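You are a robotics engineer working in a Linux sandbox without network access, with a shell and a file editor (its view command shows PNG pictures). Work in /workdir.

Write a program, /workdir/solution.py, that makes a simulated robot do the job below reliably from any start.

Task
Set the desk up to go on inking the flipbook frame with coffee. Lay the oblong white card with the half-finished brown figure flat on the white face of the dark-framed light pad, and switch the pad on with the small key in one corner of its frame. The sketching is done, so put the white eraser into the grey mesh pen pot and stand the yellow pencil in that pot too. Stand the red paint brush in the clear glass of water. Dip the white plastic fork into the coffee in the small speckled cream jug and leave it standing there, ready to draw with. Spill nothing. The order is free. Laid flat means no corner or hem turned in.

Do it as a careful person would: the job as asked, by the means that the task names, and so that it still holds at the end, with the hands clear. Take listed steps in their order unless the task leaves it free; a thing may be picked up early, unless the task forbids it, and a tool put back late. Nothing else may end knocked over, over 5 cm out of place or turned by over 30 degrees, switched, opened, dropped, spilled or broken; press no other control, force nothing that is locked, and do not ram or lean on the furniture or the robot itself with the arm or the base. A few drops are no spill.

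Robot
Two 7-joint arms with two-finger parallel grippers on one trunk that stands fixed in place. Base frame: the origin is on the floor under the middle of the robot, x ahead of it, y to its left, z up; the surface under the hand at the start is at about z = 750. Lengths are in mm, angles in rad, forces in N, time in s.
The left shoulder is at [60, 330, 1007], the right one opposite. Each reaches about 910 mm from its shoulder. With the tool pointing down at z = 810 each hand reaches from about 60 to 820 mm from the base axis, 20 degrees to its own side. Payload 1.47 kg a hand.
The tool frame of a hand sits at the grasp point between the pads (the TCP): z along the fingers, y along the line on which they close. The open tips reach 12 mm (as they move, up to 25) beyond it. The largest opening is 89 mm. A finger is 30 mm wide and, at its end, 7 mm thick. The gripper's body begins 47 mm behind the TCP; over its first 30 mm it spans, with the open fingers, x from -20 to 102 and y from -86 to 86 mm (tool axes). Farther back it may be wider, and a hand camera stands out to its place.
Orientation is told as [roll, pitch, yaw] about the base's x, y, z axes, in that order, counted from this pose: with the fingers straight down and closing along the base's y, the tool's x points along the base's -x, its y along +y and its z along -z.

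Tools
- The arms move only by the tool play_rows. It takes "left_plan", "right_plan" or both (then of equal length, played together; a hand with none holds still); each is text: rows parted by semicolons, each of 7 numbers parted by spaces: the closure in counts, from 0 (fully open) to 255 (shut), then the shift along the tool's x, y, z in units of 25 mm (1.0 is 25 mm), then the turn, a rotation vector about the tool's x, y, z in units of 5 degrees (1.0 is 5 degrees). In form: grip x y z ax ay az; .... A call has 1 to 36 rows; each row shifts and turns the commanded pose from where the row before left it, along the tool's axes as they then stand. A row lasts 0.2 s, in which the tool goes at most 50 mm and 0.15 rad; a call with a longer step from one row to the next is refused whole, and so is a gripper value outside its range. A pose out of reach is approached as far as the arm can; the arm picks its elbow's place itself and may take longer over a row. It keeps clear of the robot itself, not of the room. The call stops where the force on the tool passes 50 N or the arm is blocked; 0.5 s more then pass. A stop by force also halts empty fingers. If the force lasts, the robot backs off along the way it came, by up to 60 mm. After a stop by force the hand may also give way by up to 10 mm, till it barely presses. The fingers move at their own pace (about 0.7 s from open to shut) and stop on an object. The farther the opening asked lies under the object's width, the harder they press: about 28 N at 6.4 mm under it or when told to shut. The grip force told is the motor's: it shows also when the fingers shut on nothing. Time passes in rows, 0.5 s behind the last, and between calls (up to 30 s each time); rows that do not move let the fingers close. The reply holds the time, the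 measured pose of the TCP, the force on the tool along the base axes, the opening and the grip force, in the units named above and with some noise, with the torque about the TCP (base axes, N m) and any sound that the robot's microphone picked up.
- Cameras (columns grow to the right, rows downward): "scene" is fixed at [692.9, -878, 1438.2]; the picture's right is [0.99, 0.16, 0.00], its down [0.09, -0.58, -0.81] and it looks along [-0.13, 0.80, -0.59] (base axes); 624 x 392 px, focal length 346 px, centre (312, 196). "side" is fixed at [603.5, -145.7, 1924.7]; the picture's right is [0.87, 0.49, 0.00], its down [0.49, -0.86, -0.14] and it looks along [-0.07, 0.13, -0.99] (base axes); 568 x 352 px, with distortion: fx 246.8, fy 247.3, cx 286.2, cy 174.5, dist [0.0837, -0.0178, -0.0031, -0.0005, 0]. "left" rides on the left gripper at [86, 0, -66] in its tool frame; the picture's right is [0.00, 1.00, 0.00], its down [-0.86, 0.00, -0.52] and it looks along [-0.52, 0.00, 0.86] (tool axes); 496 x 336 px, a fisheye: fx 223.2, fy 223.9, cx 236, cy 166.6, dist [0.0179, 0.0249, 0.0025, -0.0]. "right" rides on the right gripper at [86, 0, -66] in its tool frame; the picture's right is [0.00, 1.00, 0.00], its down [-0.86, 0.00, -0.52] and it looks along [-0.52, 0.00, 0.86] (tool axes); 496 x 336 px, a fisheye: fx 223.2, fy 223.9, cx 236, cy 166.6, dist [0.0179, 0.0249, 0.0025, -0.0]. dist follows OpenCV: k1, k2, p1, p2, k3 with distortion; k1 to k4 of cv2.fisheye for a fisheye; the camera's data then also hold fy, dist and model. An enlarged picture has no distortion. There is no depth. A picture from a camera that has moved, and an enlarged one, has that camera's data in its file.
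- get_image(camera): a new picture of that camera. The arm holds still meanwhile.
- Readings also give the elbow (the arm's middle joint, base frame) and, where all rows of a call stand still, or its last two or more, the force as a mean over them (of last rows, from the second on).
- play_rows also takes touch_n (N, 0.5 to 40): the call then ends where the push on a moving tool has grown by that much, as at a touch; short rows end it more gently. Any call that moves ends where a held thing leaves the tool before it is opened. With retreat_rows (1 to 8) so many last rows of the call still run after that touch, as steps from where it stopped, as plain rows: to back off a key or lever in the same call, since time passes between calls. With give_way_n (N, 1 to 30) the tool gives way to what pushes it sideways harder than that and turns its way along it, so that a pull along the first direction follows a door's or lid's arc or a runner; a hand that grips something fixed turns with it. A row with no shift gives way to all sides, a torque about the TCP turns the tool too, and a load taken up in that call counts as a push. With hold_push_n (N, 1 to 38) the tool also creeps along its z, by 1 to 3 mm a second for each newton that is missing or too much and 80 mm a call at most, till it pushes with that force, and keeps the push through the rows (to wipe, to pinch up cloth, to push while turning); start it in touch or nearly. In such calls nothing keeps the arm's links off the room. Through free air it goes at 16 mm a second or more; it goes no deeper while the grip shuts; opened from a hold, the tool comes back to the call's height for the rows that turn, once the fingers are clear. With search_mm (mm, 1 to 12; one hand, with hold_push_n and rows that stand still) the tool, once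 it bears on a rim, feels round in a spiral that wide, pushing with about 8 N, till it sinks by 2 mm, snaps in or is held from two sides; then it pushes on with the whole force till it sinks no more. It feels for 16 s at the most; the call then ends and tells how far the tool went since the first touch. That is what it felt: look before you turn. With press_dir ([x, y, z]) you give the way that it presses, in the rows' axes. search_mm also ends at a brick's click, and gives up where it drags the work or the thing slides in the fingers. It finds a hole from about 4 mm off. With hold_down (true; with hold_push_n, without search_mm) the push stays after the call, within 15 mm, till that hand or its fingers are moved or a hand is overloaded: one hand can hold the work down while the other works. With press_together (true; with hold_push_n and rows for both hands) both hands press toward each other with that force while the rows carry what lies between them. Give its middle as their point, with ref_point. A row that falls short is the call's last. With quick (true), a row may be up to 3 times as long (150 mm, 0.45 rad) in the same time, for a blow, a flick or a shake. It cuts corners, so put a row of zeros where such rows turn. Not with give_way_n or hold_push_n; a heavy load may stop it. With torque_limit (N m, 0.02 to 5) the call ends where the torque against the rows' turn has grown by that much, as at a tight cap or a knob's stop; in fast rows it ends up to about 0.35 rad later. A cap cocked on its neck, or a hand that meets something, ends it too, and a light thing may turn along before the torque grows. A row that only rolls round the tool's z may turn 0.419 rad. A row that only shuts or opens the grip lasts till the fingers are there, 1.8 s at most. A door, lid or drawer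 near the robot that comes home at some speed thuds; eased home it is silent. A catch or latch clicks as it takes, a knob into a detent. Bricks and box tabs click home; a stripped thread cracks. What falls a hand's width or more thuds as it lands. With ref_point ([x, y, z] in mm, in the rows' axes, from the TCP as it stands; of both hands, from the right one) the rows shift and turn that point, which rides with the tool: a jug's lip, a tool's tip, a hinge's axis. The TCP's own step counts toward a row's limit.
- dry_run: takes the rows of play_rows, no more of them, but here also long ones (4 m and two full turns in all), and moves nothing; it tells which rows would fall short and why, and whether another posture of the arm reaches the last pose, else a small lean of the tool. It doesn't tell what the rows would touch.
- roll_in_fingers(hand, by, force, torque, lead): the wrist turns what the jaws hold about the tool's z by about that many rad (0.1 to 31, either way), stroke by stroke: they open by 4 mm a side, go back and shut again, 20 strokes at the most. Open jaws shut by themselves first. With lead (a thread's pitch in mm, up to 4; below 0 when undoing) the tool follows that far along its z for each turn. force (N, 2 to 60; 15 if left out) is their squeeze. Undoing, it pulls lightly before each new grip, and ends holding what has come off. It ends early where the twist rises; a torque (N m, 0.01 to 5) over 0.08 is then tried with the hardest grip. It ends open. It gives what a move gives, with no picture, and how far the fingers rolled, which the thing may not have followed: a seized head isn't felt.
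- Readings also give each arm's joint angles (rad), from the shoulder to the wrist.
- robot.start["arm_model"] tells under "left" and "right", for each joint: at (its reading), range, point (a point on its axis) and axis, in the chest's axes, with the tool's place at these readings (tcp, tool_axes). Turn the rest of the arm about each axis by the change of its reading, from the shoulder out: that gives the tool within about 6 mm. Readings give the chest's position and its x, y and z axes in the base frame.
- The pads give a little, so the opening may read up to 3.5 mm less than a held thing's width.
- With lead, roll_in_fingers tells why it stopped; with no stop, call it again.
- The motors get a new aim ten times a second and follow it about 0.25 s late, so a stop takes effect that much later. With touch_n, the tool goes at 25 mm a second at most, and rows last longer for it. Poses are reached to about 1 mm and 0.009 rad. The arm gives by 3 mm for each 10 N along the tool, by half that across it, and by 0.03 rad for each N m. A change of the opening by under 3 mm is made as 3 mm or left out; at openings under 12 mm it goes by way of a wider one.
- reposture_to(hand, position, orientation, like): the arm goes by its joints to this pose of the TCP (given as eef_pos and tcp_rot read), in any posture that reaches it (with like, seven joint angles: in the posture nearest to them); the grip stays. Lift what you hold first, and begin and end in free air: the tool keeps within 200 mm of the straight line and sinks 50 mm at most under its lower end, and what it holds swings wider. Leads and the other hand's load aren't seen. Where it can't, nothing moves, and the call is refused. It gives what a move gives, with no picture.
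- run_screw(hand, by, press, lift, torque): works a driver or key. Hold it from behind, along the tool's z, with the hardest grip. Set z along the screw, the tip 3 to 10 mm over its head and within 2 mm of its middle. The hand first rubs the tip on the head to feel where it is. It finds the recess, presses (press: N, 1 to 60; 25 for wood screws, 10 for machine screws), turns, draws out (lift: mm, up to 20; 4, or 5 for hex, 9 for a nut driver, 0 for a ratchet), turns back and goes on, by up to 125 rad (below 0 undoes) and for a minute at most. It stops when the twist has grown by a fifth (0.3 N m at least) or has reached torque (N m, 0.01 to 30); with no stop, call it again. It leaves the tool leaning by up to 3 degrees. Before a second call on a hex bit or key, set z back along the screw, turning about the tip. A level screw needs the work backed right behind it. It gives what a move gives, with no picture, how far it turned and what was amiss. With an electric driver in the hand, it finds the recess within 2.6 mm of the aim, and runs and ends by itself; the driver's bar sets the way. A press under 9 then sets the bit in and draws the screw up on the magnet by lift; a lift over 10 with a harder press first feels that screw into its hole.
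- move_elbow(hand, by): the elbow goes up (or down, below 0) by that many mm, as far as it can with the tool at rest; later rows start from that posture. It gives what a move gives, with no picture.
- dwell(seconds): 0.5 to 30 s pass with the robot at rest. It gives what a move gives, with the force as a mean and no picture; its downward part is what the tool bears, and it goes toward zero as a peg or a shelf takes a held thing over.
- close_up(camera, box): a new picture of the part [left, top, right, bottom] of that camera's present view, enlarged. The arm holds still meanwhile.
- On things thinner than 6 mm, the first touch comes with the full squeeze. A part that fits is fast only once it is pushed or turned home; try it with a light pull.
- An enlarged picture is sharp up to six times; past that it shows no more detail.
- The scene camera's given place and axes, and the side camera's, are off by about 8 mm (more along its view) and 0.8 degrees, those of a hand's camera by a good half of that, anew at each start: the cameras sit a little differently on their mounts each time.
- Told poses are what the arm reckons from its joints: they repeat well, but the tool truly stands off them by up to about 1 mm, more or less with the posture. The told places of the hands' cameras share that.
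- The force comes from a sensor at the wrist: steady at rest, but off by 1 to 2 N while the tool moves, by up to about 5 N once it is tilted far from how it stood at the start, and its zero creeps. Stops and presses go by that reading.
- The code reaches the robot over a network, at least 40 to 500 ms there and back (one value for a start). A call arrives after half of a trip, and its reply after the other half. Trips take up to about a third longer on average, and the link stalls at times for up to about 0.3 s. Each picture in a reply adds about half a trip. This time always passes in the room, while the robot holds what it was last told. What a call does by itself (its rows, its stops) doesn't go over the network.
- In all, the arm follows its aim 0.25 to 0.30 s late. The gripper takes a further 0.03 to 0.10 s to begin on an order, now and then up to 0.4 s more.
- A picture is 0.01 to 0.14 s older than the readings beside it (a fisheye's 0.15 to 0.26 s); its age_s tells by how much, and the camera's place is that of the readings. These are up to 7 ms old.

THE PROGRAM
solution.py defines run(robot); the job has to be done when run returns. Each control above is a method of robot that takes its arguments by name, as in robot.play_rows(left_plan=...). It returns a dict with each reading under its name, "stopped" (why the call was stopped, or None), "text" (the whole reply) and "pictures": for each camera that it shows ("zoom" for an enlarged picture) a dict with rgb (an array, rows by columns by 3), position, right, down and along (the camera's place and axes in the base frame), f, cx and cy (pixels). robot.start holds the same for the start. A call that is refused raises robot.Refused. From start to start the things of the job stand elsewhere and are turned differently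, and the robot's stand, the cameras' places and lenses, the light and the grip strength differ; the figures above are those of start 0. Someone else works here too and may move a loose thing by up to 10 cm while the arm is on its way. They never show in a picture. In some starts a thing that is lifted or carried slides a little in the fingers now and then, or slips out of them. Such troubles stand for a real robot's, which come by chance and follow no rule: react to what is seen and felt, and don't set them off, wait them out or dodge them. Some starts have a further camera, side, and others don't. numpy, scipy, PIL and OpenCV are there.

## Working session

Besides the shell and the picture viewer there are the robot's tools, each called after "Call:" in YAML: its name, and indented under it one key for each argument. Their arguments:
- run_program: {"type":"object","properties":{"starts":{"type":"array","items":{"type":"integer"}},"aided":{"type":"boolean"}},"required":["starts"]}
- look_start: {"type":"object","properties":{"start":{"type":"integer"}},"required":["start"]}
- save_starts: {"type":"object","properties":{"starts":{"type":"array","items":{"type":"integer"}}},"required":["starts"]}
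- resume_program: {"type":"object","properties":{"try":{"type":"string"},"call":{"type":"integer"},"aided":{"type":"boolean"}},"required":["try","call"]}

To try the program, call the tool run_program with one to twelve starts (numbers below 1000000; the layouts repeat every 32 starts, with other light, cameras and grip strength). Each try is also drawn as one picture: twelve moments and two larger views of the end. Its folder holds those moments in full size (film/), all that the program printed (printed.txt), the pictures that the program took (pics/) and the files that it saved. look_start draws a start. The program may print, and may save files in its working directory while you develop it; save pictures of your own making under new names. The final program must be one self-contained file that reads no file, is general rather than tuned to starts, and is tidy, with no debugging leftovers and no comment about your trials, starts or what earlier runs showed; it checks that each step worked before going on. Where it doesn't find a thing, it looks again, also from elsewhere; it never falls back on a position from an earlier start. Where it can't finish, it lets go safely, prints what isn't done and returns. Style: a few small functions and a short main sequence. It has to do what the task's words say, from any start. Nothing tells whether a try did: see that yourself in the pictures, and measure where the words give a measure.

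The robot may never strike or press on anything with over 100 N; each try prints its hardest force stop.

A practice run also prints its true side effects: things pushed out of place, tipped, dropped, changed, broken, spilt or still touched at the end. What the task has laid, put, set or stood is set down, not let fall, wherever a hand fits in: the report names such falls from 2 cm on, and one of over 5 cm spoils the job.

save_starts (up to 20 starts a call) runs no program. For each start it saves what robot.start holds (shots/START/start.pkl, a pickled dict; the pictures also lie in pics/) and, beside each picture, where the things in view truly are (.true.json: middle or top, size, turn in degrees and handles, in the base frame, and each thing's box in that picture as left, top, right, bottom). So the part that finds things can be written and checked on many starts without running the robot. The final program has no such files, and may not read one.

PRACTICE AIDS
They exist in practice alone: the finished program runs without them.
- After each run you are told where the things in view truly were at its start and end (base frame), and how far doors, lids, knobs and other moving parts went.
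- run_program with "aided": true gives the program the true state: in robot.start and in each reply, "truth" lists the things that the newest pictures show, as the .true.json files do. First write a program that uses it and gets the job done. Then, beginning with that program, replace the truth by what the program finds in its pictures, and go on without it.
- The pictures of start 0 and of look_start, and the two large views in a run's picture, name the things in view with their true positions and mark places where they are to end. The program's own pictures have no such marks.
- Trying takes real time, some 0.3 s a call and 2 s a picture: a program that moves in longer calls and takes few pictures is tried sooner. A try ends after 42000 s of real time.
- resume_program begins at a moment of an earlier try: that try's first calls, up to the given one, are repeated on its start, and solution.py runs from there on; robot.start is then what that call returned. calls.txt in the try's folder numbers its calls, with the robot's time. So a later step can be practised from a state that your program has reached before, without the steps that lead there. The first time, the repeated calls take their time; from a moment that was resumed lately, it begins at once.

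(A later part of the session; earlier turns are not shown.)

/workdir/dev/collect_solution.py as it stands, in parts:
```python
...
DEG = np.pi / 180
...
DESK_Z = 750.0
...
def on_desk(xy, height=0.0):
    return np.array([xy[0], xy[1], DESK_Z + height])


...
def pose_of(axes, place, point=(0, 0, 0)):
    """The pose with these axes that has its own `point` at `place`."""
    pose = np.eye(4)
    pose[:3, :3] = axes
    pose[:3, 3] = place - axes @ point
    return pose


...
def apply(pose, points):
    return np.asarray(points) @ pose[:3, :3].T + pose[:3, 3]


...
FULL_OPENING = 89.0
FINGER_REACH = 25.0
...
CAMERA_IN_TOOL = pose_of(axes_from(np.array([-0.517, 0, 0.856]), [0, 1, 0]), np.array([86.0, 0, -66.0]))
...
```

View /workdir/view/a.png

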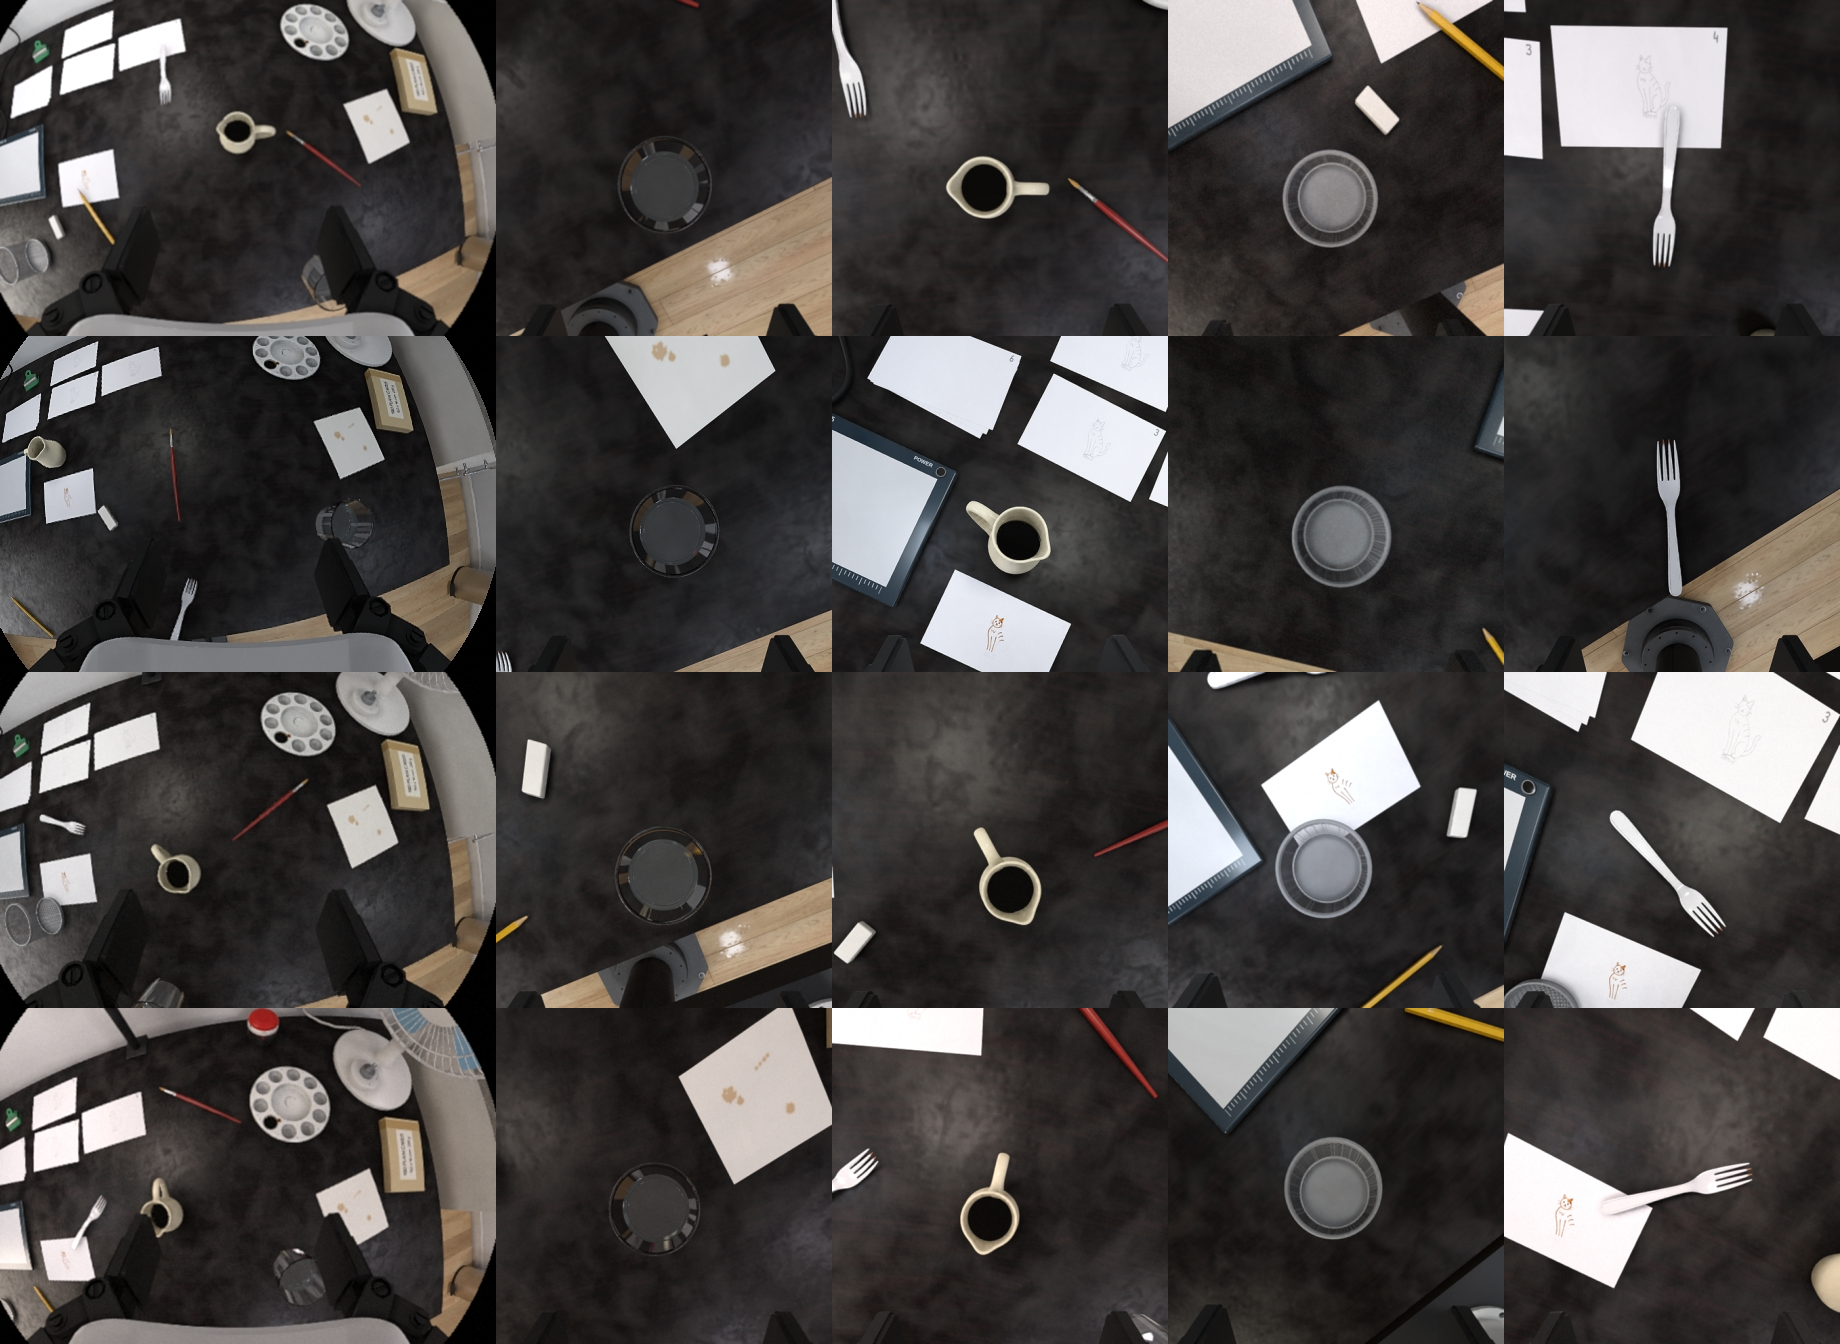

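Call:
run_program:
  starts: [3,5,6,7,8,9,11,12]
  aided: true

```text
start 3: the program ran to its end; ended at 47 s after 40 calls; force stops 0; side effects: none; picture: runs/010_start3/film.png
truly, at the start (base frame, mm): half-inked card middle [660.0, -20.0, 750.0], its own corners [[612.0, 56.0, 750.0], [612.0, -96.0, 750.0], [708.0, -96.0, 750.0], [708.0, 56.0, 750.0]], 100% lying open; light pad face top [725.0, 220.0, 759.0], turned -90.0 degrees; eraser middle [422.0, -148.0, 755.0], turned 39.0 degrees; pen pot middle [622.0, 418.0, 799.0], turned -137.0 degrees; pencil middle [568.0, 197.0, 754.0], turned -74.0 degrees; paint brush middle [709.0, -427.0, 753.0], turned 29.0 degrees; rinsing glass middle [462.0, -259.0, 796.0], turned 134.0 degrees; stained plastic fork middle [408.0, 9.0, 756.0], turned 104.0 degrees; small coffee jug middle [886.0, -351.0, 790.0], turned 61.0 degrees
truly, at the end (base frame, mm): half-inked card middle [660.0, -20.0, 750.0], its own corners [[612.0, 56.0, 750.0], [612.0, -96.0, 750.0], [708.0, -96.0, 750.0], [708.0, 56.0, 750.0]], 100% lying open; light pad face top [725.0, 220.0, 759.0], turned -90.0 degrees; light pad power key middle [803.0, 117.0, 759.0], slid to -0.0 (shut 0.0, open 2.0); eraser middle [422.0, -148.0, 755.0], turned 39.0 degrees; pen pot middle [622.0, 418.0, 799.0], turned -137.0 degrees; pencil middle [568.0, 197.0, 754.0], turned -74.0 degrees; paint brush middle [709.0, -427.0, 753.0], turned 29.0 degrees; rinsing glass middle [462.0, -259.0, 796.0], turned 134.0 degrees; stained plastic fork middle [408.0, 9.0, 756.0], turned 104.0 degrees; small coffee jug middle [886.0, -351.0, 790.0], turned 61.0 degrees
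truly, parts that move: light pad power key slides from 0 (shut) to 2 (open) mm: -0 at the start, -0 to -0 on the way, -0 at the end; lens flap turns from 0 (shut) to 150 (open) degrees: 0 at the start, 0 to 0 on the way, 0 at the end; shutter button slides from 0 (shut) to 3 (open) mm: -0 at the start, -0 to -0 on the way, -0 at the end; camera power dial turns from 0 (shut) to 60 (open) degrees: 0 at the start, 0 to 0 on the way, 0 at the end; camera carriage slides from -160 (shut) to 40 (open) mm: -0.1 at the start, -0.1 to -0.1 on the way, -0.1 at the end; dial turns from 0 (shut) to 355 (open) degrees: 0 at the start, 0 to 0 on the way, 0 at the end; desk fan speed dial turns from 0 (shut) to 120 (open) degrees: 0 at the start, 0 to 0 on the way, 0 at the end

start 5: the program ran to its end; ended at 60 s after 40 calls; force stops 0; side effects: none; picture: runs/010_start5/film.png
truly, at the start (base frame, mm): half-inked card middle [660.0, -71.0, 750.0], its own corners [[613.0, 6.0, 750.0], [611.0, -146.0, 750.0], [707.0, -148.0, 750.0], [710.0, 5.0, 750.0]], 100% lying open; light pad face top [725.0, 170.0, 759.0], turned -90.0 degrees; eraser middle [530.0, 117.0, 755.0], turned -80.0 degrees; pen pot middle [371.0, 306.0, 799.0], turned 118.0 degrees; pencil middle [742.0, -77.0, 754.0], turned -14.0 degrees; paint brush middle [752.0, -443.0, 753.0], turned -33.0 degrees; rinsing glass middle [542.0, -530.0, 796.0], turned -55.0 degrees; stained plastic fork middle [416.0, -287.0, 756.0], turned -107.0 degrees; small coffee jug middle [617.0, -243.0, 790.0], turned -88.0 degrees; light pad middle [725.0, 170.0, 754.0], turned -90.0 degrees
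truly, at the end (base frame, mm): half-inked card middle [660.0, -71.0, 750.0], its own corners [[613.0, 6.0, 750.0], [611.0, -146.0, 750.0], [707.0, -148.0, 750.0], [710.0, 5.0, 750.0]], 100% lying open; light pad face top [725.0, 170.0, 759.0], turned -90.0 degrees; light pad power key middle [803.0, 67.0, 759.0], slid to -0.0 (shut 0.0, open 2.0); eraser middle [530.0, 117.0, 755.0], turned -80.0 degrees; pen pot middle [371.0, 306.0, 799.0], turned 118.0 degrees; pencil middle [742.0, -77.0, 754.0], turned -14.0 degrees; paint brush middle [752.0, -443.0, 753.0], turned -33.0 degrees; rinsing glass middle [542.0, -530.0, 796.0], turned -55.0 degrees; stained plastic fork middle [416.0, -287.0, 756.0], turned -107.0 degrees; small coffee jug middle [617.0, -243.0, 790.0], turned -88.0 degrees; paper napkin middle [670.0, -700.0, 750.0], its own corners [[593.0, -650.0, 750.0], [620.0, -777.0, 750.0], [747.0, -750.0, 751.0], [720.0, -623.0, 751.0]], 100% lying open
truly, parts that move: light pad power key slides from 0 (shut) to 2 (open) mm: -0 at the start, -0 to -0 on the way, -0 at the end; lens flap turns from 0 (shut) to 150 (open) degrees: 0 at the start, 0 to 0 on the way, 0 at the end; shutter button slides from 0 (shut) to 3 (open) mm: -0 at the start, -0 to -0 on the way, -0 at the end; camera carriage slides from -160 (shut) to 40 (open) mm: -0.1 at the start, -0.1 to -0.1 on the way, -0.1 at the end; key lamp switch turns from -8 (shut) to 8 (open) degrees: 8 at the start, 8 to 8 on the way, 8 at the end; dial turns from 0 (shut) to 355 (open) degrees: 0 at the start, 0 to 0 on the way, 0 at the end

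start 6: the program ran to its end; ended at 51 s after 38 calls; force stops 0; side effects: none; picture: runs/010_start6/film.png
truly, at the start (base frame, mm): half-inked card middle [660.0, -20.0, 750.0], its own corners [[612.0, 56.0, 750.0], [612.0, -96.0, 750.0], [708.0, -96.0, 750.0], [708.0, 56.0, 750.0]], 100% lying open; light pad face top [725.0, 220.0, 759.0], turned -90.0 degrees; eraser middle [377.0, 131.0, 755.0], turned -91.0 degrees; pen pot middle [448.0, 396.0, 799.0], turned -108.0 degrees; pencil middle [788.0, 21.0, 754.0], turned -17.0 degrees; paint brush middle [748.0, -466.0, 753.0], turned -57.0 degrees; rinsing glass middle [396.0, -455.0, 796.0], turned -42.0 degrees; stained plastic fork middle [579.0, -141.0, 756.0], turned -113.0 degrees; small coffee jug middle [899.0, -337.0, 790.0], turned 70.0 degrees
truly, at the end (base frame, mm): half-inked card middle [660.0, -20.0, 750.0], its own corners [[612.0, 56.0, 750.0], [612.0, -96.0, 750.0], [708.0, -96.0, 750.0], [708.0, 56.0, 750.0]], 100% lying open; light pad face top [725.0, 220.0, 759.0], turned -90.0 degrees; light pad power key middle [803.0, 117.0, 759.0], slid to -0.0 (shut 0.0, open 2.0); eraser middle [377.0, 131.0, 755.0], turned -91.0 degrees; pen pot middle [448.0, 396.0, 799.0], turned -108.0 degrees; pencil middle [788.0, 21.0, 754.0], turned -17.0 degrees; paint brush middle [748.0, -466.0, 753.0], turned -57.0 degrees; rinsing glass middle [396.0, -455.0, 796.0], turned -42.0 degrees; stained plastic fork middle [579.0, -141.0, 756.0], turned -113.0 degrees; small coffee jug middle [899.0, -337.0, 790.0], turned 70.0 degrees; paper napkin middle [670.0, -650.0, 750.0], its own corners [[593.0, -600.0, 750.0], [620.0, -727.0, 750.0], [747.0, -700.0, 751.0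], [720.0, -573.0, 751.0]], 100% lying open
truly, parts that move: light pad power key slides from 0 (shut) to 2 (open) mm: -0 at the start, -0 to -0 on the way, -0 at the end; lens flap turns from 0 (shut) to 150 (open) degrees: 0 at the start, 0 to 0 on the way, 0 at the end; camera power dial turns from 0 (shut) to 60 (open) degrees: 0 at the start, 0 to 0 on the way, 0 at the end; camera carriage slides from -160 (shut) to 40 (open) mm: -0.1 at the start, -0.1 to -0.1 on the way, -0.1 at the end; green clip tab turns from 0 (shut) to 32 (open) degrees: -0 at the start, -0 to -0 on the way, -0 at the end; key lamp switch turns from -8 (shut) to 8 (open) degrees: 8 at the start, 8 to 8 on the way, 8 at the end; dial turns from 0 (shut) to 355 (open) degrees: 0 at the start, 0 to 0 on the way, 0 at the end; desk fan speed dial turns from 0 (shut) to 120 (open) degrees: 0 at the start, 0 to 0 on the way, 0 at the end

start 7: the program ran to its end; ended at 64 s after 44 calls; force stops 0; side effects: none; picture: runs/010_start7/film.png
truly, at the start (base frame, mm): half-inked card middle [660.0, -20.0, 750.0], its own corners [[612.0, 56.0, 750.0], [612.0, -96.0, 750.0], [708.0, -96.0, 750.0], [708.0, 56.0, 750.0]], 100% lying open; light pad face top [725.0, 220.0, 759.0], turned -90.0 degrees; eraser middle [561.0, -152.0, 755.0], turned 58.0 degrees; pen pot middle [466.0, 322.0, 799.0], turned 20.0 degrees; pencil middle [379.0, -125.0, 754.0], turned -129.0 degrees; paint brush middle [830.0, -317.0, 753.0], turned -166.0 degrees; rinsing glass middle [554.0, -507.0, 796.0], turned -94.0 degrees; stained plastic fork middle [550.0, -349.0, 756.0], turned 174.0 degrees; small coffee jug middle [792.0, -107.0, 790.0], turned 172.0 degrees
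truly, at the end (base frame, mm): half-inked card middle [660.0, -20.0, 750.0], its own corners [[612.0, 56.0, 750.0], [612.0, -96.0, 750.0], [708.0, -96.0, 750.0], [708.0, 56.0, 750.0]], 100% lying open; light pad face top [725.0, 220.0, 759.0], turned -90.0 degrees; light pad power key middle [803.0, 117.0, 759.0], slid to -0.0 (shut 0.0, open 2.0); eraser middle [561.0, -152.0, 755.0], turned 58.0 degrees; pen pot middle [466.0, 322.0, 799.0], turned 20.0 degrees; pencil middle [379.0, -125.0, 754.0], turned -129.0 degrees; paint brush middle [830.0, -317.0, 753.0], turned -166.0 degrees; rinsing glass middle [554.0, -507.0, 796.0], turned -94.0 degrees; stained plastic fork middle [550.0, -349.0, 756.0], turned 174.0 degrees; small coffee jug middle [792.0, -107.0, 790.0], turned 172.0 degrees; paper napkin middle [670.0, -650.0, 750.0], its own corners [[593.0, -600.0, 750.0], [620.0, -727.0, 750.0], [747.0, -700.0, 751.0], [720.0, -573.0, 751.0]], 100% lying open
truly, parts that move: light pad power key slides from 0 (shut) to 2 (open) mm: -0 at the start, -0 to -0 on the way, -0 at the end; lens flap turns from 0 (shut) to 150 (open) degrees: 0 at the start, 0 to 0 on the way, 0 at the end; camera carriage slides from -160 (shut) to 40 (open) mm: -0.1 at the start, -0.1 to -0.1 on the way, -0.1 at the end; key lamp switch turns from -8 (shut) to 8 (open) degrees: 8 at the start, 8 to 8 on the way, 8 at the end; dial turns from 0 (shut) to 355 (open) degrees: 0 at the start, 0 to 0 on the way, 0 at the end; desk fan speed dial turns from 0 (shut) to 120 (open) degrees: 0 at the start, 0 to 0 on the way, 0 at the end; desk fan vanes turns from 0 (shut) to 180 (open) degrees: 0 at the start, 0 to 0 on the way, 0 at the end

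start 8: the program ran to its end; ended at 48 s after 38 calls; force stops 0; side effects: none; picture: runs/010_start8/film.png
truly, at the start (base frame, mm): half-inked card middle [660.0, -70.0, 750.0], its own corners [[612.0, 6.0, 750.0], [612.0, -146.0, 750.0], [708.0, -146.0, 750.0], [708.0, 6.0, 750.0]], 100% lying open; light pad face top [725.0, 170.0, 759.0], turned -90.0 degrees; eraser middle [451.0, -49.0, 755.0], turned -102.0 degrees; pen pot middle [400.0, 410.0, 799.0], turned 31.0 degrees; pencil middle [404.0, -177.0, 754.0], turned -175.0 degrees; paint brush middle [757.0, -471.0, 753.0], turned -15.0 degrees; rinsing glass middle [424.0, -617.0, 796.0], turned -44.0 degrees; stained plastic fork middle [600.0, -132.0, 756.0], turned -156.0 degrees; small coffee jug middle [804.0, -184.0, 790.0], turned -88.0 degrees
truly, at the end (base frame, mm): half-inked card middle [660.0, -70.0, 750.0], its own corners [[612.0, 6.0, 750.0], [612.0, -146.0, 750.0], [708.0, -146.0, 750.0], [708.0, 6.0, 750.0]], 100% lying open; light pad face top [725.0, 170.0, 759.0], turned -90.0 degrees; light pad power key middle [803.0, 67.0, 759.0], slid to -0.0 (shut 0.0, open 2.0); eraser middle [451.0, -49.0, 755.0], turned -102.0 degrees; pen pot middle [400.0, 410.0, 799.0], turned 31.0 degrees; pencil middle [404.0, -177.0, 754.0], turned -175.0 degrees; paint brush middle [757.0, -471.0, 753.0], turned -15.0 degrees; rinsing glass middle [424.0, -617.0, 796.0], turned -44.0 degrees; stained plastic fork middle [600.0, -132.0, 756.0], turned -156.0 degrees; small coffee jug middle [804.0, -184.0, 790.0], turned -88.0 degrees; paper napkin middle [670.0, -700.0, 750.0], its own corners [[593.0, -650.0, 750.0], [620.0, -777.0, 750.0], [747.0, -750.0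, 751.0], [720.0, -623.0, 751.0]], 100% lying open
truly, parts that move: light pad power key slides from 0 (shut) to 2 (open) mm: -0 at the start, -0 to -0 on the way, -0 at the end; lens flap turns from 0 (shut) to 150 (open) degrees: 0 at the start, 0 to 0 on the way, 0 at the end; camera power dial turns from 0 (shut) to 60 (open) degrees: 0 at the start, 0 to 0 on the way, 0 at the end; camera carriage slides from -160 (shut) to 40 (open) mm: -0.1 at the start, -0.1 to -0.1 on the way, -0.1 at the end; key lamp switch turns from -8 (shut) to 8 (open) degrees: 8 at the start, 8 to 8 on the way, 8 at the end; dial turns from 0 (shut) to 355 (open) degrees: 0 at the start, 0 to 0 on the way, 0 at the end

start 9: the program ran to its end; ended at 47 s after 40 calls; force stops 0; side effects: none; picture: runs/010_start9/film.png
truly, at the start (base frame, mm): half-inked card middle [710.0, -20.0, 750.0], its own corners [[662.0, 56.0, 750.0], [661.0, -96.0, 750.0], [758.0, -97.0, 750.0], [758.0, 56.0, 750.0]], 100% lying open; light pad face top [775.0, 220.0, 759.0], turned -90.0 degrees; eraser middle [637.0, 42.0, 756.0], turned -15.0 degrees; pen pot middle [542.0, 445.0, 799.0], turned 141.0 degrees; pencil middle [510.0, 171.0, 754.0], turned -69.0 degrees; paint brush middle [792.0, -321.0, 753.0], turned -14.0 degrees; rinsing glass middle [598.0, -431.0, 796.0], turned -67.0 degrees; stained plastic fork middle [556.0, -224.0, 756.0], turned -153.0 degrees; small coffee jug middle [794.0, -212.0, 790.0], turned -99.0 degrees
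truly, at the end (base frame, mm): half-inked card middle [710.0, -20.0, 750.0], its own corners [[662.0, 56.0, 750.0], [661.0, -96.0, 750.0], [758.0, -97.0, 750.0], [758.0, 56.0, 750.0]], 100% lying open; light pad face top [775.0, 220.0, 759.0], turned -90.0 degrees; eraser middle [637.0, 42.0, 756.0], turned -15.0 degrees; pen pot middle [542.0, 445.0, 799.0], turned 141.0 degrees; pencil middle [510.0, 171.0, 754.0], turned -69.0 degrees; paint brush middle [792.0, -321.0, 753.0], turned -14.0 degrees; rinsing glass middle [598.0, -431.0, 796.0], turned -67.0 degrees; stained plastic fork middle [556.0, -224.0, 756.0], turned -153.0 degrees; small coffee jug middle [794.0, -212.0, 790.0], turned -99.0 degrees; paper napkin middle [720.0, -650.0, 750.0], its own corners [[643.0, -600.0, 750.0], [670.0, -727.0, 750.0], [797.0, -700.0, 751.0], [770.0, -573.0, 751.0]], 100% lying open
truly, parts that move: light pad power key slides from 0 (shut) to 2 (open) mm: -0 at the start, -0 to -0 on the way, -0 at the end; lens flap turns from 0 (shut) to 150 (open) degrees: 0 at the start, 0 to 0 on the way, 0 at the end; camera power dial turns from 0 (shut) to 60 (open) degrees: 0 at the start, 0 to 0 on the way, 0 at the end; camera carriage slides from -160 (shut) to 40 (open) mm: -0.1 at the start, -0.1 to -0.1 on the way, -0.1 at the end; key lamp switch turns from -8 (shut) to 8 (open) degrees: 8 at the start, 8 to 8 on the way, 8 at the end

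start 11: the program ran to its end; ended at 66 s after 40 calls; force stops 0; side effects: none; picture: runs/010_start11/film.png
truly, at the start (base frame, mm): half-inked card middle [710.0, -72.0, 750.0], its own corners [[660.0, 3.0, 750.0], [664.0, -149.0, 750.0], [760.0, -147.0, 750.0], [757.0, 6.0, 750.0]], 100% lying open; light pad face top [775.0, 170.0, 759.0], turned -90.0 degrees; eraser middle [634.0, -114.0, 755.0], turned -71.0 degrees; pen pot middle [695.0, 359.0, 799.0], turned -46.0 degrees; pencil middle [600.0, -18.0, 754.0], turned 10.0 degrees; paint brush middle [796.0, -412.0, 753.0], turned -157.0 degrees; rinsing glass middle [726.0, -278.0, 796.0], turned -2.0 degrees; stained plastic fork middle [582.0, -366.0, 756.0], turned -86.0 degrees; small coffee jug middle [841.0, -149.0, 790.0], turned -143.0 degrees
truly, at the end (base frame, mm): half-inked card middle [710.0, -72.0, 750.0], its own corners [[660.0, 3.0, 750.0], [664.0, -149.0, 750.0], [760.0, -147.0, 750.0], [757.0, 6.0, 750.0]], 100% lying open; light pad face top [775.0, 170.0, 759.0], turned -90.0 degrees; light pad power key middle [853.0, 67.0, 759.0], slid to -0.0 (shut 0.0, open 2.0); eraser middle [634.0, -114.0, 755.0], turned -71.0 degrees; pen pot middle [695.0, 359.0, 799.0], turned -46.0 degrees; pencil middle [600.0, -18.0, 754.0], turned 10.0 degrees; paint brush middle [796.0, -412.0, 753.0], turned -157.0 degrees; rinsing glass middle [726.0, -278.0, 796.0], turned -2.0 degrees; stained plastic fork middle [582.0, -366.0, 756.0], turned -86.0 degrees; small coffee jug middle [841.0, -149.0, 790.0], turned -143.0 degrees; pencil sketch card middle [986.0, -242.0, 750.0], its own corners [[934.0, -169.0, 750.0], [942.0, -321.0, 750.0], [1038.0, -316.0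, 750.0], [1030.0, -164.0, 750.0]], 100% lying open; pencil sketch card middle [972.0, -75.0, 750.0], its own corners [[926.0, 3.0, 750.0], [921.0, -150.0, 750.0], [1017.0, -153.0, 750.0], [1023.0, -1.0, 750.0]], 100% lying open; key lamp switch middle [1104.0, -310.0, 1055.0], turned to 8.0 degrees (shut -8.0, open 8.0)
truly, parts that move: light pad power key slides from 0 (shut) to 2 (open) mm: -0 at the start, -0 to -0 on the way, -0 at the end; lens flap turns from 0 (shut) to 150 (open) degrees: 0 at the start, 0 to 0 on the way, 0 at the end; shutter button slides from 0 (shut) to 3 (open) mm: -0 at the start, -0 to -0 on the way, -0 at the end; camera power dial turns from 0 (shut) to 60 (open) degrees: 0 at the start, 0 to 0 on the way, 0 at the end; camera carriage slides from -160 (shut) to 40 (open) mm: -0.1 at the start, -0.1 to -0.1 on the way, -0.1 at the end; key lamp switch turns from -8 (shut) to 8 (open) degrees: 8 at the start, 8 to 8 on the way, 8 at the end

start 12: the program ran to its end; ended at 47 s after 36 calls; force stops 0; side effects: none; picture: runs/010_start12/film.png
truly, at the start (base frame, mm): half-inked card middle [560.0, -20.0, 750.0], its own corners [[512.0, 56.0, 750.0], [512.0, -96.0, 750.0], [608.0, -96.0, 750.0], [608.0, 56.0, 750.0]], 100% lying open; light pad face top [625.0, 220.0, 759.0], turned -90.0 degrees; eraser middle [407.0, -11.0, 755.0], turned 81.0 degrees; pen pot middle [356.0, 225.0, 799.0], turned -20.0 degrees; pencil middle [710.0, -39.0, 754.0], turned 2.0 degrees; paint brush middle [695.0, -381.0, 753.0], turned 11.0 degrees; rinsing glass middle [436.0, -512.0, 796.0], turned 54.0 degrees; stained plastic fork middle [516.0, -126.0, 756.0], turned -175.0 degrees; small coffee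 jug middle [636.0, -263.0, 790.0], turned -36.0 degrees
truly, at the end (base frame, mm): half-inked card middle [560.0, -20.0, 750.0], its own corners [[512.0, 56.0, 750.0], [512.0, -96.0, 750.0], [608.0, -96.0, 750.0], [608.0, 56.0, 750.0]], 100% lying open; light pad face top [625.0, 220.0, 759.0], turned -90.0 degrees; eraser middle [407.0, -11.0, 755.0], turned 81.0 degrees; pen pot middle [356.0, 225.0, 799.0], turned -20.0 degrees; pencil middle [710.0, -39.0, 754.0], turned 2.0 degrees; paint brush middle [695.0, -381.0, 753.0], turned 11.0 degrees; rinsing glass middle [436.0, -512.0, 796.0], turned 54.0 degrees; stained plastic fork middle [516.0, -126.0, 756.0], turned -175.0 degrees; small coffee jug middle [636.0, -263.0, 790.0], turned -36.0 degrees; paper napkin middle [570.0, -650.0, 750.0], its own corners [[493.0, -600.0, 750.0], [520.0, -727.0, 750.0], [647.0, -700.0, 751.0], [620.0, -573.0, 751.0]], 100% lying open; lens flap middle [767.0, 500.0, 1081.0], turned to 0.0 degrees (shut 0.0, open 150.0); camera power dial middle [772.0, 528.0, 1165.0], turned to 0.0 degrees (shut 0.0, open 60.0)
truly, parts that move: light pad power key slides from 0 (shut) to 2 (open) mm: -0 at the start, -0 to -0 on the way, -0 at the end; lens flap turns from 0 (shut) to 150 (open) degrees: 0 at the start, 0 to 0 on the way, 0 at the end; camera power dial turns from 0 (shut) to 60 (open) degrees: 0 at the start, 0 to 0 on the way, 0 at the end; camera carriage slides from -160 (shut) to 40 (open) mm: -0.1 at the start, -0.1 to -0.1 on the way, -0.1 at the end; key lamp switch turns from -8 (shut) to 8 (open) degrees: 8 at the start, 8 to 8 on the way, 8 at the end; dial turns from 0 (shut) to 355 (open) degrees: 0 at the start, 0 to 0 on the way, 0 at the end
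```

```bash
cd /workdir; cat runs/010*/printed.txt | head -5; mkdir -p data; for d in runs/009_* runs/010_*; do s=${d##*start}; mv $d/data.pkl data/$s.pkl; done
cat > src/20_view.py <<'E'
# ---------------------------------------------------------------- pictures

class Grid:
    """A raster over the desk: rows run along x, columns along y."""

    def __init__(self, low, high, cell):
        self.low, self.cell = np.array(low[:2], float), cell
        self.x, self.y = np.meshgrid(np.arange(low[0], high[0], cell), np.arange(low[1], high[1], cell),
                                     indexing="ij")

    @classmethod
    def around(cls, centre, reach, cell):
        return cls(centre[:2] - reach, centre[:2] + reach, cell)

    def points(self, height):
        return np.stack([self.x, self.y, np.full(self.x.shape, DESK_Z + height)], -1)

    def place(self, index):
        return on_desk(self.low + np.asarray(index) * self.cell)


class View:
    """A picture from a hand camera, with the camera's corrected pose."""

    def __init__(self, picture, arm):
        self.picture, self.arm, self.opening = picture, arm, float(arm.read("grip_width"))
        axes = np.stack([picture[name] for name in ("right", "down", "along")], 1)
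        self.told_pose = pose_of(axes, np.array(picture["position"]))
        self.rgb = np.asarray(picture["rgb"], np.float32)

    @property
    def pose(self):
        return self.told_pose @ self.arm.camera_error

    def pixels(self, points):
        """Pixel places of points in the base frame; those outside the lens's field lie off the picture."""
        lens = self.picture
        local = apply(np.linalg.inv(self.pose), points)
        off_axis = np.linalg.norm(local[..., :2], axis=-1) + 1e-9
        angle = np.arctan2(off_axis, local[..., 2])
        if lens.get("model") == "fisheye":
            radius = angle * np.polyval([*lens["dist"][::-1], 1], angle ** 2)
        else:
            radius = np.tan(angle)
        radius = np.where(angle < 1.1, radius, 3.0)
        focal = np.array([lens["f"], lens.get("fy", lens["f"])])
        return local[..., :2] * (radius / off_axis)[..., None] * focal + [lens["cx"], lens["cy"]]

    def unblocked(self):
        """Mask of the pixels that the camera's own hand leaves free."""
        mask = np.ones(self.rgb.shape[:2], np.uint8)
        tool, half = self.told_pose @ np.linalg.inv(CAMERA_IN_TOOL), self.opening / 2
        reach = FINGER_REACH - 13 * (self.opening / FULL_OPENING) ** 3
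        boxes = [((-18, 18), (half - 2, half + 13), (-35, reach + 3)),
                 ((-18, 18), (half - 10, half + 26), (-50, reach - 38)),
                 ((-18, 18), (half, half + 50), (-55, -38)), ((0, 27), (0, 62), (-55, -44))]
        for box, side in product(boxes, (1, -1)):
            corners = np.array(list(product(*(np.linspace(*span, 6) for span in box)))) * [1, side, 1]
            cv2.fillConvexPoly(mask, cv2.convexHull(self.pixels(apply(tool, corners)).astype(np.int32)), 0)
        return mask

    def sample(self, points):
        """Colours seen at a raster of points, and the mask of the points that are in sight."""
        where = self.pixels(points).astype(np.float32)
        colours = cv2.remap(self.rgb, where, None, cv2.INTER_LINEAR, borderMode=cv2.BORDER_REPLICATE)
        return colours, cv2.remap(self.unblocked(), where, None, cv2.INTER_NEAREST) > 0


def matched_corners(first, second, grid):
    """Places on the desk's plane of the same corners as two views see them."""
    images, usable = [], True
    for view in (first, second):
        colours, seen = view.sample(grid.points(0))
        grey = colours.mean(2)
        dark, bright = np.percentile(grey[seen], [25, 97])
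        images.append((255 * np.clip((grey - dark) / (0.8 * (bright - dark)), 0, 1)).astype(np.uint8))
        near = np.linalg.norm(grid.points(0) - view.pose[:3, 3], axis=2) < 680
        usable = usable & near & ndimage.minimum_filter(seen, 25)
    here = cv2.goodFeaturesToTrack(images[0], 60, 0.1, 12, mask=usable.astype(np.uint8), blockSize=7)
    if here is None:
        return np.zeros((2, 0, 3))
    there, found, misfit = cv2.calcOpticalFlowPyrLK(*images, here, None, winSize=(21, 21), maxLevel=2)
    good = (found[:, 0] > 0) & (misfit[:, 0] < 14)
    return np.array([[grid.place(p[0, ::-1]) for p in places[good]] for places in (here, there)]).reshape(2, -1, 3)


def mount_error(views, grid):
    """How a hand camera sits off its told pose: the offset that makes its views of the desk agree."""
    poses, rays = [], []
    for first, second in product(views, repeat=2):
        if first is not second:
            for pair in zip(*matched_corners(first, second, grid)):
                poses.append([first.told_pose, second.told_pose])
                rays.append([apply(np.linalg.inv(view.pose), place) for view, place in zip((first, second), pair)])
    if len(rays) < 30:
        return views[0].arm.camera_error
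    poses, rays = np.array(poses), np.array(rays)

    def offset(values):
        return pose_of(Rotation.from_rotvec(values[3:] * 0.3 * DEG).as_matrix(), values[:3] * 3)

    def misfit(values, on_plane):
        cameras = poses @ offset(values)
        slope = np.einsum("pvij,pvj->pvi", cameras[..., :3, :3], rays)
        slope = slope[..., :2] / slope[..., 2:]
        hits = cameras[..., :2, 3] + slope * (DESK_Z - cameras[..., 2:3, 3])
        apart, parallax = hits[:, 0] - hits[:, 1], slope[:, 0] - slope[:, 1]
        parallax /= np.linalg.norm(parallax, axis=1, keepdims=True)
        across = apart[:, 0] * parallax[:, 1] - apart[:, 1] * parallax[:, 0]
        return np.concatenate([across, on_plane * (apart * parallax).sum(1), np.tile(values / 5, 25)])

    values = np.zeros(6)
    for on_plane, scale in ((0.2, 3.0), (1.0, 0.7)):
        values = least_squares(misfit, values, args=(on_plane,), loss="cauchy", f_scale=scale).x
    return offset(values)


E
cat > dev/off.py <<'E'
import pickle,glob,time,sys,types
src=''.join(open(f).read() for f in sorted(glob.glob('/workdir/src/*.py')))
exec(src)
np.set_printoptions(precision=1,suppress=True,linewidth=170)
class FA:
    def __init__(s): s.camera_error=np.eye(4)
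    def read(s,n): return 89
STARTS=sorted(int(f.split('/')[-1][:-4]) for f in glob.glob('/workdir/data/[0-9]*.pkl'))
def load(s,cal=True):
    D=pickle.load(open(f'/workdir/data/{s}.pkl','rb'));A={'left':FA(),'right':FA()}
    for d in D: d['view']=View(d['pic'],A[d['side']])
    if cal:
        C=pickle.load(open('/workdir/data/cal.pkl','rb'))
        for h in A: A[h].camera_error=C[s,h]
    return D,A
E
cat > dev/t_cal.py <<'E'
exec(open('/workdir/dev/off.py').read())
G=Grid((150,-800),(1100,620),1.5);C={}
def cen(v,c,h,r):
    g=Grid.around(np.array(c),r,0.5);col,seen=v.sample(g.points(h));gr=col.min(2)
    m=gr>0.5*(np.percentile(gr,97)+np.percentile(gr,20));m=ndimage.binary_fill_holes(m);m=cv2.morphologyEx(m.astype(np.uint8),cv2.MORPH_OPEN,np.ones((50,50)))
    L,n=ndimage.label(m);k=L[L.shape[0]//2,L.shape[1]//2]
    if not k or not seen[ndimage.binary_dilation(L==k,iterations=6)].all(): return np.full(2,np.nan)
    return g.place(ndimage.center_of_mass(L==k))[:2]-c[:2]
for s in STARTS:
    D,A=load(s,False)
    for h in A:
        t=time.time();V=[d['view'] for d in D if d['side']==h and d['tag'] in('start','survey')]
        T=D[-1]['truth']
        tests=[(d['view'],T['light pad face']['top'],9,130) for d in D if d['tag']=='light pad face' and h=='left']+[(d['view'],T['half-inked card']['centre'],0,110) for d in D if d['tag']=='half-inked card' and h=='left']+[(v,T['half-inked card']['centre'],0,110) for v in (V[0],V[2])]
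        e0=[cen(*x) for x in tests]
        E=A[h].camera_error=C[s,h]=mount_error(V,G)
        print(s,h,E[:3,3],Rotation.from_matrix(E[:3,:3]).as_rotvec()/DEG*10,'before',np.ravel(e0),'after',np.ravel([cen(*x) for x in tests]),round(time.time()-t,1))
pickle.dump(C,open('/workdir/data/cal.pkl','wb'))
E
python3 dev/t_cal.py
```

```text
2 left [-0.5 -3.7  2.8] [ 3.3  0.7 -0.9] before [-0.4 -0.9 -3.7  1.1  nan  nan -0.3  4. ] after [ 4.4 -1.8  0.3 -1.1  nan  nan  5.1  1.5] 3.4
2 right [-0.6  2.9 -0. ] [-0.3  0.5  3.3] before [nan nan 6.4 0.3] after [ nan  nan  3.3 -1.1] 3.2
3 left [2.4 8.  4. ] [-1.  -1.   0.7] before [11.8 -2.3  8.  -4.3  nan  nan 11.  -2.9] after [ 2.1 -2.6 -1.  -1.2  nan  nan  1.9  0.7] 3.2
3 right [ 3.5  2.4 -6.4] [2.1 3.3 1.8] before [-1.2 -7.  -0.1  6.6] after [0.8 0.9 2.7 1.2] 3.1
4 left [ 0.2  0.7 14.2] [ 1.2  7.7 -2.3] before [5.7 1.1 3.4 3.3 nan nan 7.  4.1] after [ 1.  -2.9 -1.5  1.7  nan  nan  1.4  0.7] 2.9
4 right [-2.7  3.8 -8.3] [-0.1  4.9  0.1] before [-10.7  -7.1   1.3   2.2] after [ nan  nan  0.  -0.5] 3.0
5 left [ 1.  -0.5  0.7] [-3.4  1.2  3. ] before [ 3.5 -2.1  1.2  1.4  nan  nan  3.1  0.8] after [ 1.1 -3.9 -1.   0.5  nan  nan -0.2  0.3] 3.5
5 right [ 6.8 -0.1  6.7] [-1.6  1.6  3.1] before [ nan  nan -2.3  6.5] after [ nan  nan  0.  -0.3] 3.4
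6 left [1.2 0.6 4.4] [5.7 3.3 3.5] before [ 0.7  0.1 -0.6  4.2  nan  nan  1.7  4.8] after [ 1.9 -3.9 -1.4  0.6  nan  nan  2.4  0.1] 3.2
6 right [ 0.6 -1.9 -3.4] [-1.5 -4.8 -3.5] before [ nan  nan  2.9 -1.2] after [nan nan 2.3 1.9] 3.1
7 left [0.5 1.3 4.9] [ 2.9 -1.6 -2.5] before [ 1.8 -4.  -1.2 -0.   2.1  0.3 -1.1  0.6] after [ 1.1 -3.  -1.7  0.9 -0.1  1.  -0.3  1.4] 3.6
7 right [ 2.8 -5.7  2.6] [-0.2 -4.7 -0.9] before [ nan  nan -0.  -1.8] after [nan nan 4.3 1.7] 3.4
8 left [-1.2  2.3  3.4] [-2.6  1.  -3.1] before [ 8.1 -5.7  2.9 -5.2  nan  nan  5.3 -3. ] after [ 3.7 -3.5 -0.1 -1.8  nan  nan  2.2  0.5] 3.3
8 right [1.7 0.9 2.4] [-1.   2.2  2.2] before [nan nan 1.6 4.1] after [nan nan 1.4 0.7] 3.1
9 left [ 0.   0.7 -2.6] [-6.6  1.3 -1.4] before [  9.5  -2.6   3.1  -3.4 -14.    3.    8.7  -2.4] after [ 5.4 -2.5  0.1 -2.3 -2.2  2.6  3.7 -0.2] 3.7
9 right [1.  1.9 0.4] [2.3 2.  5.4] before [ 2.2 -1.9  2.7  2.1] after [ 2.8 -0.2  3.7 -0.8] 3.5
11 left [-3.2 -1.2  0.7] [ 0.9  9.8 -2.8] before [-0.1 -1.1 -0.6  0.4  nan  nan  1.8  3.4] after [ 1.  -3.8 -0.  -1.4  nan  nan  2.  -0.9] 3.3
11 right [1.6 2.  1.9] [-3.1 -4.5  4.9] before [nan nan 7.5 0.7] after [ nan  nan  1.9 -0.3] 3.1
12 left [-1.8  1.5  2.5] [ 0.2 -2.5 -1.9] before [ 3.4 -7.8 -0.5 -4.2 -1.4  4.6  1.6 -4.2] after [ 2.2 -3.6 -0.2 -0.4  0.8  0.7  2.8 -0.4] 3.6
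12 right [ 2.8  1.5 16.9] [-1.2  0.9  4.1] before [-2.4  3.5 -2.2  3.7] after [ 1.8  0.7  0.7 -0.2] 3.4
13 left [5.7 3.8 1.1] [-2.4 -0.6 -0.3] before [ 6.8  0.8  9.5 -0.1  nan  nan 11.5 -0.5] after [ 0.5 -3.2  2.4 -1.5  5.4 -4.7  4.3 -2. ] 3.2
13 right [ 1.4 -0.1  9. ] [4.4 5.2 1.2] before [ nan  nan -2.8  1.5] after [ nan  nan  2.9 -1.4] 3.1
14 left [1.8 5.7 2.9] [-0.3 -2.3 -1.7] before [ 8.5 -5.   4.4 -2.3 -5.4  0.7  nan  nan] after [ 2.2 -4.4 -1.2  0.8  1.9 -0.   nan  nan] 3.5
14 right [ 0.5  2.4 -2.2] [-2.5 -1.7  4.1] before [-5.4 -1.   nan  nan] after [0.5 0.8 nan nan] 3.5
```

```bash
cd /workdir; cat > dev/t_cal2.py <<'E'
exec(open('/workdir/dev/off.py').read())
G=Grid((150,-800),(1100,620),1.5)
for s in (2,9,13):
    D,A=load(s)
    for h in A:
        V=[d['view'] for d in D if d['side']==h and d['tag'] in('start','survey')]
        o=[]
        for i in range(5):
            for j in range(i+1,5):
                a,b=matched_corners(V[i],V[j],G)
                if len(a): o.append(f'{i}{j}:{len(a)} {np.median(a-b,0)[:2]} {np.median(np.abs(a-b-np.median(a-b,0))[:,:2]):.1f}')
        print(s,h,' '.join(o))
D,A=load(2);ims=[]
for d in D:
    if d['tag'] in('start','survey'):
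        c,m=d['view'].sample(G.points(0));c=255*(c/255)**.7;c[~m]=c[~m]*.6+[0,50,0];ims.append(cv2.resize(c[::-1,::-1],None,fx=.4,fy=.4,interpolation=cv2.INTER_AREA))
cv2.imwrite('/workdir/view/a.png',np.vstack([np.hstack(ims[:5]),np.hstack(ims[5:])])[...,::-1])
E
python3 dev/t_cal2.py; head -12 runs/009_start2/calls.txt | tr '\n' ';'
```

```text
2 left 01:10 [-0.5  0.1] 0.9 02:5 [-0.7  0.4] 1.2 03:5 [-1.2 -0.8] 2.1 04:3 [-0.3  0.5] 0.4 12:15 [-0.8  0. ] 0.7 13:12 [-3.7 -3.7] 1.8 14:5 [-0.1  0.6] 0.5 23:17 [ 0.8 -4.2] 0.8 24:3 [0.4 1.3] 5.3 34:8 [-3.6 -0.2] 1.7
2 right 01:6 [1.2 2.4] 1.7 02:4 [2.9 2.6] 2.2 03:2 [-0.6  1.3] 1.5 04:3 [-0.9 -1. ] 2.2 12:17 [-0.   0.8] 0.4 13:14 [-0.4 -0.7] 1.0 14:5 [-0.4 -3.7] 1.3 23:21 [-0.2 -1. ] 0.3 24:5 [ 0.8 -4.1] 2.3 34:10 [ 0.4 -0. ] 0.4
9 left 01:12 [-0.8 -0. ] 0.5 02:5 [-5.3  2.7] 0.7 03:6 [-1.8 -0.9] 1.3 04:1 [ 0.1 -3.2] 0.0 12:17 [-4.5  1.5] 0.7 13:10 [-2.  -3.3] 3.4 14:7 [-0.2  0.6] 0.2 23:16 [ 1.2 -7.8] 1.2 24:5 [0.  0.3] 0.3 34:6 [-0.   0.6] 0.4
9 right 01:12 [1.  0.6] 0.9 02:6 [3.5 1.3] 1.4 03:6 [-0.9 -0.2] 0.9 04:1 [-1.4 -1.5] 0.0 12:10 [-0.9  1.5] 0.9 13:8 [-0.3 -0.2] 0.2 23:10 [ 1.  -3.7] 0.9 34:7 [-0.4  1.2] 0.3
13 left 01:15 [ 2.2 -0.6] 0.8 02:9 [-1.7 -0.7] 1.1 03:8 [0.5 1.2] 1.2 04:4 [ 0.4 -2. ] 1.0 12:19 [-1.4  0. ] 1.1 13:15 [-0.2  1.3] 0.9 14:4 [0.1 8.2] 0.5 23:17 [2.2 1.2] 1.3 24:6 [-3.8  9.3] 1.9 34:9 [-4.8 -1. ] 1.4
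13 right 01:6 [3.4 2.7] 1.1 02:3 [2.5 1.2] 0.9 03:1 [ 2.4 -0.5] 0.0 04:3 [ 2.  -5.2] 0.3 12:19 [-0.2  0.2] 0.3 13:16 [-0.2 -0.3] 0.3 14:2 [-0.5 -4.1] 3.1 23:18 [ 0.2 -0.5] 0.2 24:4 [-3.5 -6.2] 5.6 34:6 [-0.   0.3] 0.4
1 2.9 s reposture_to;2 5.8 s reposture_to;3 5.9 s get_image;4 7.6 s reposture_to;5 7.7 s get_image;6 9.4 s reposture_to;7 9.5 s get_image;8 12.1 s reposture_to;9 12.2 s get_image;10 13.7 s reposture_to;11 15.1 s reposture_to;12 16.6 s reposture_to;[ WARN:0@10.726] global loadsave.cpp:1063 imwrite_ Unsupported depth image for selected encoder is fallbacked to CV_8U.
```

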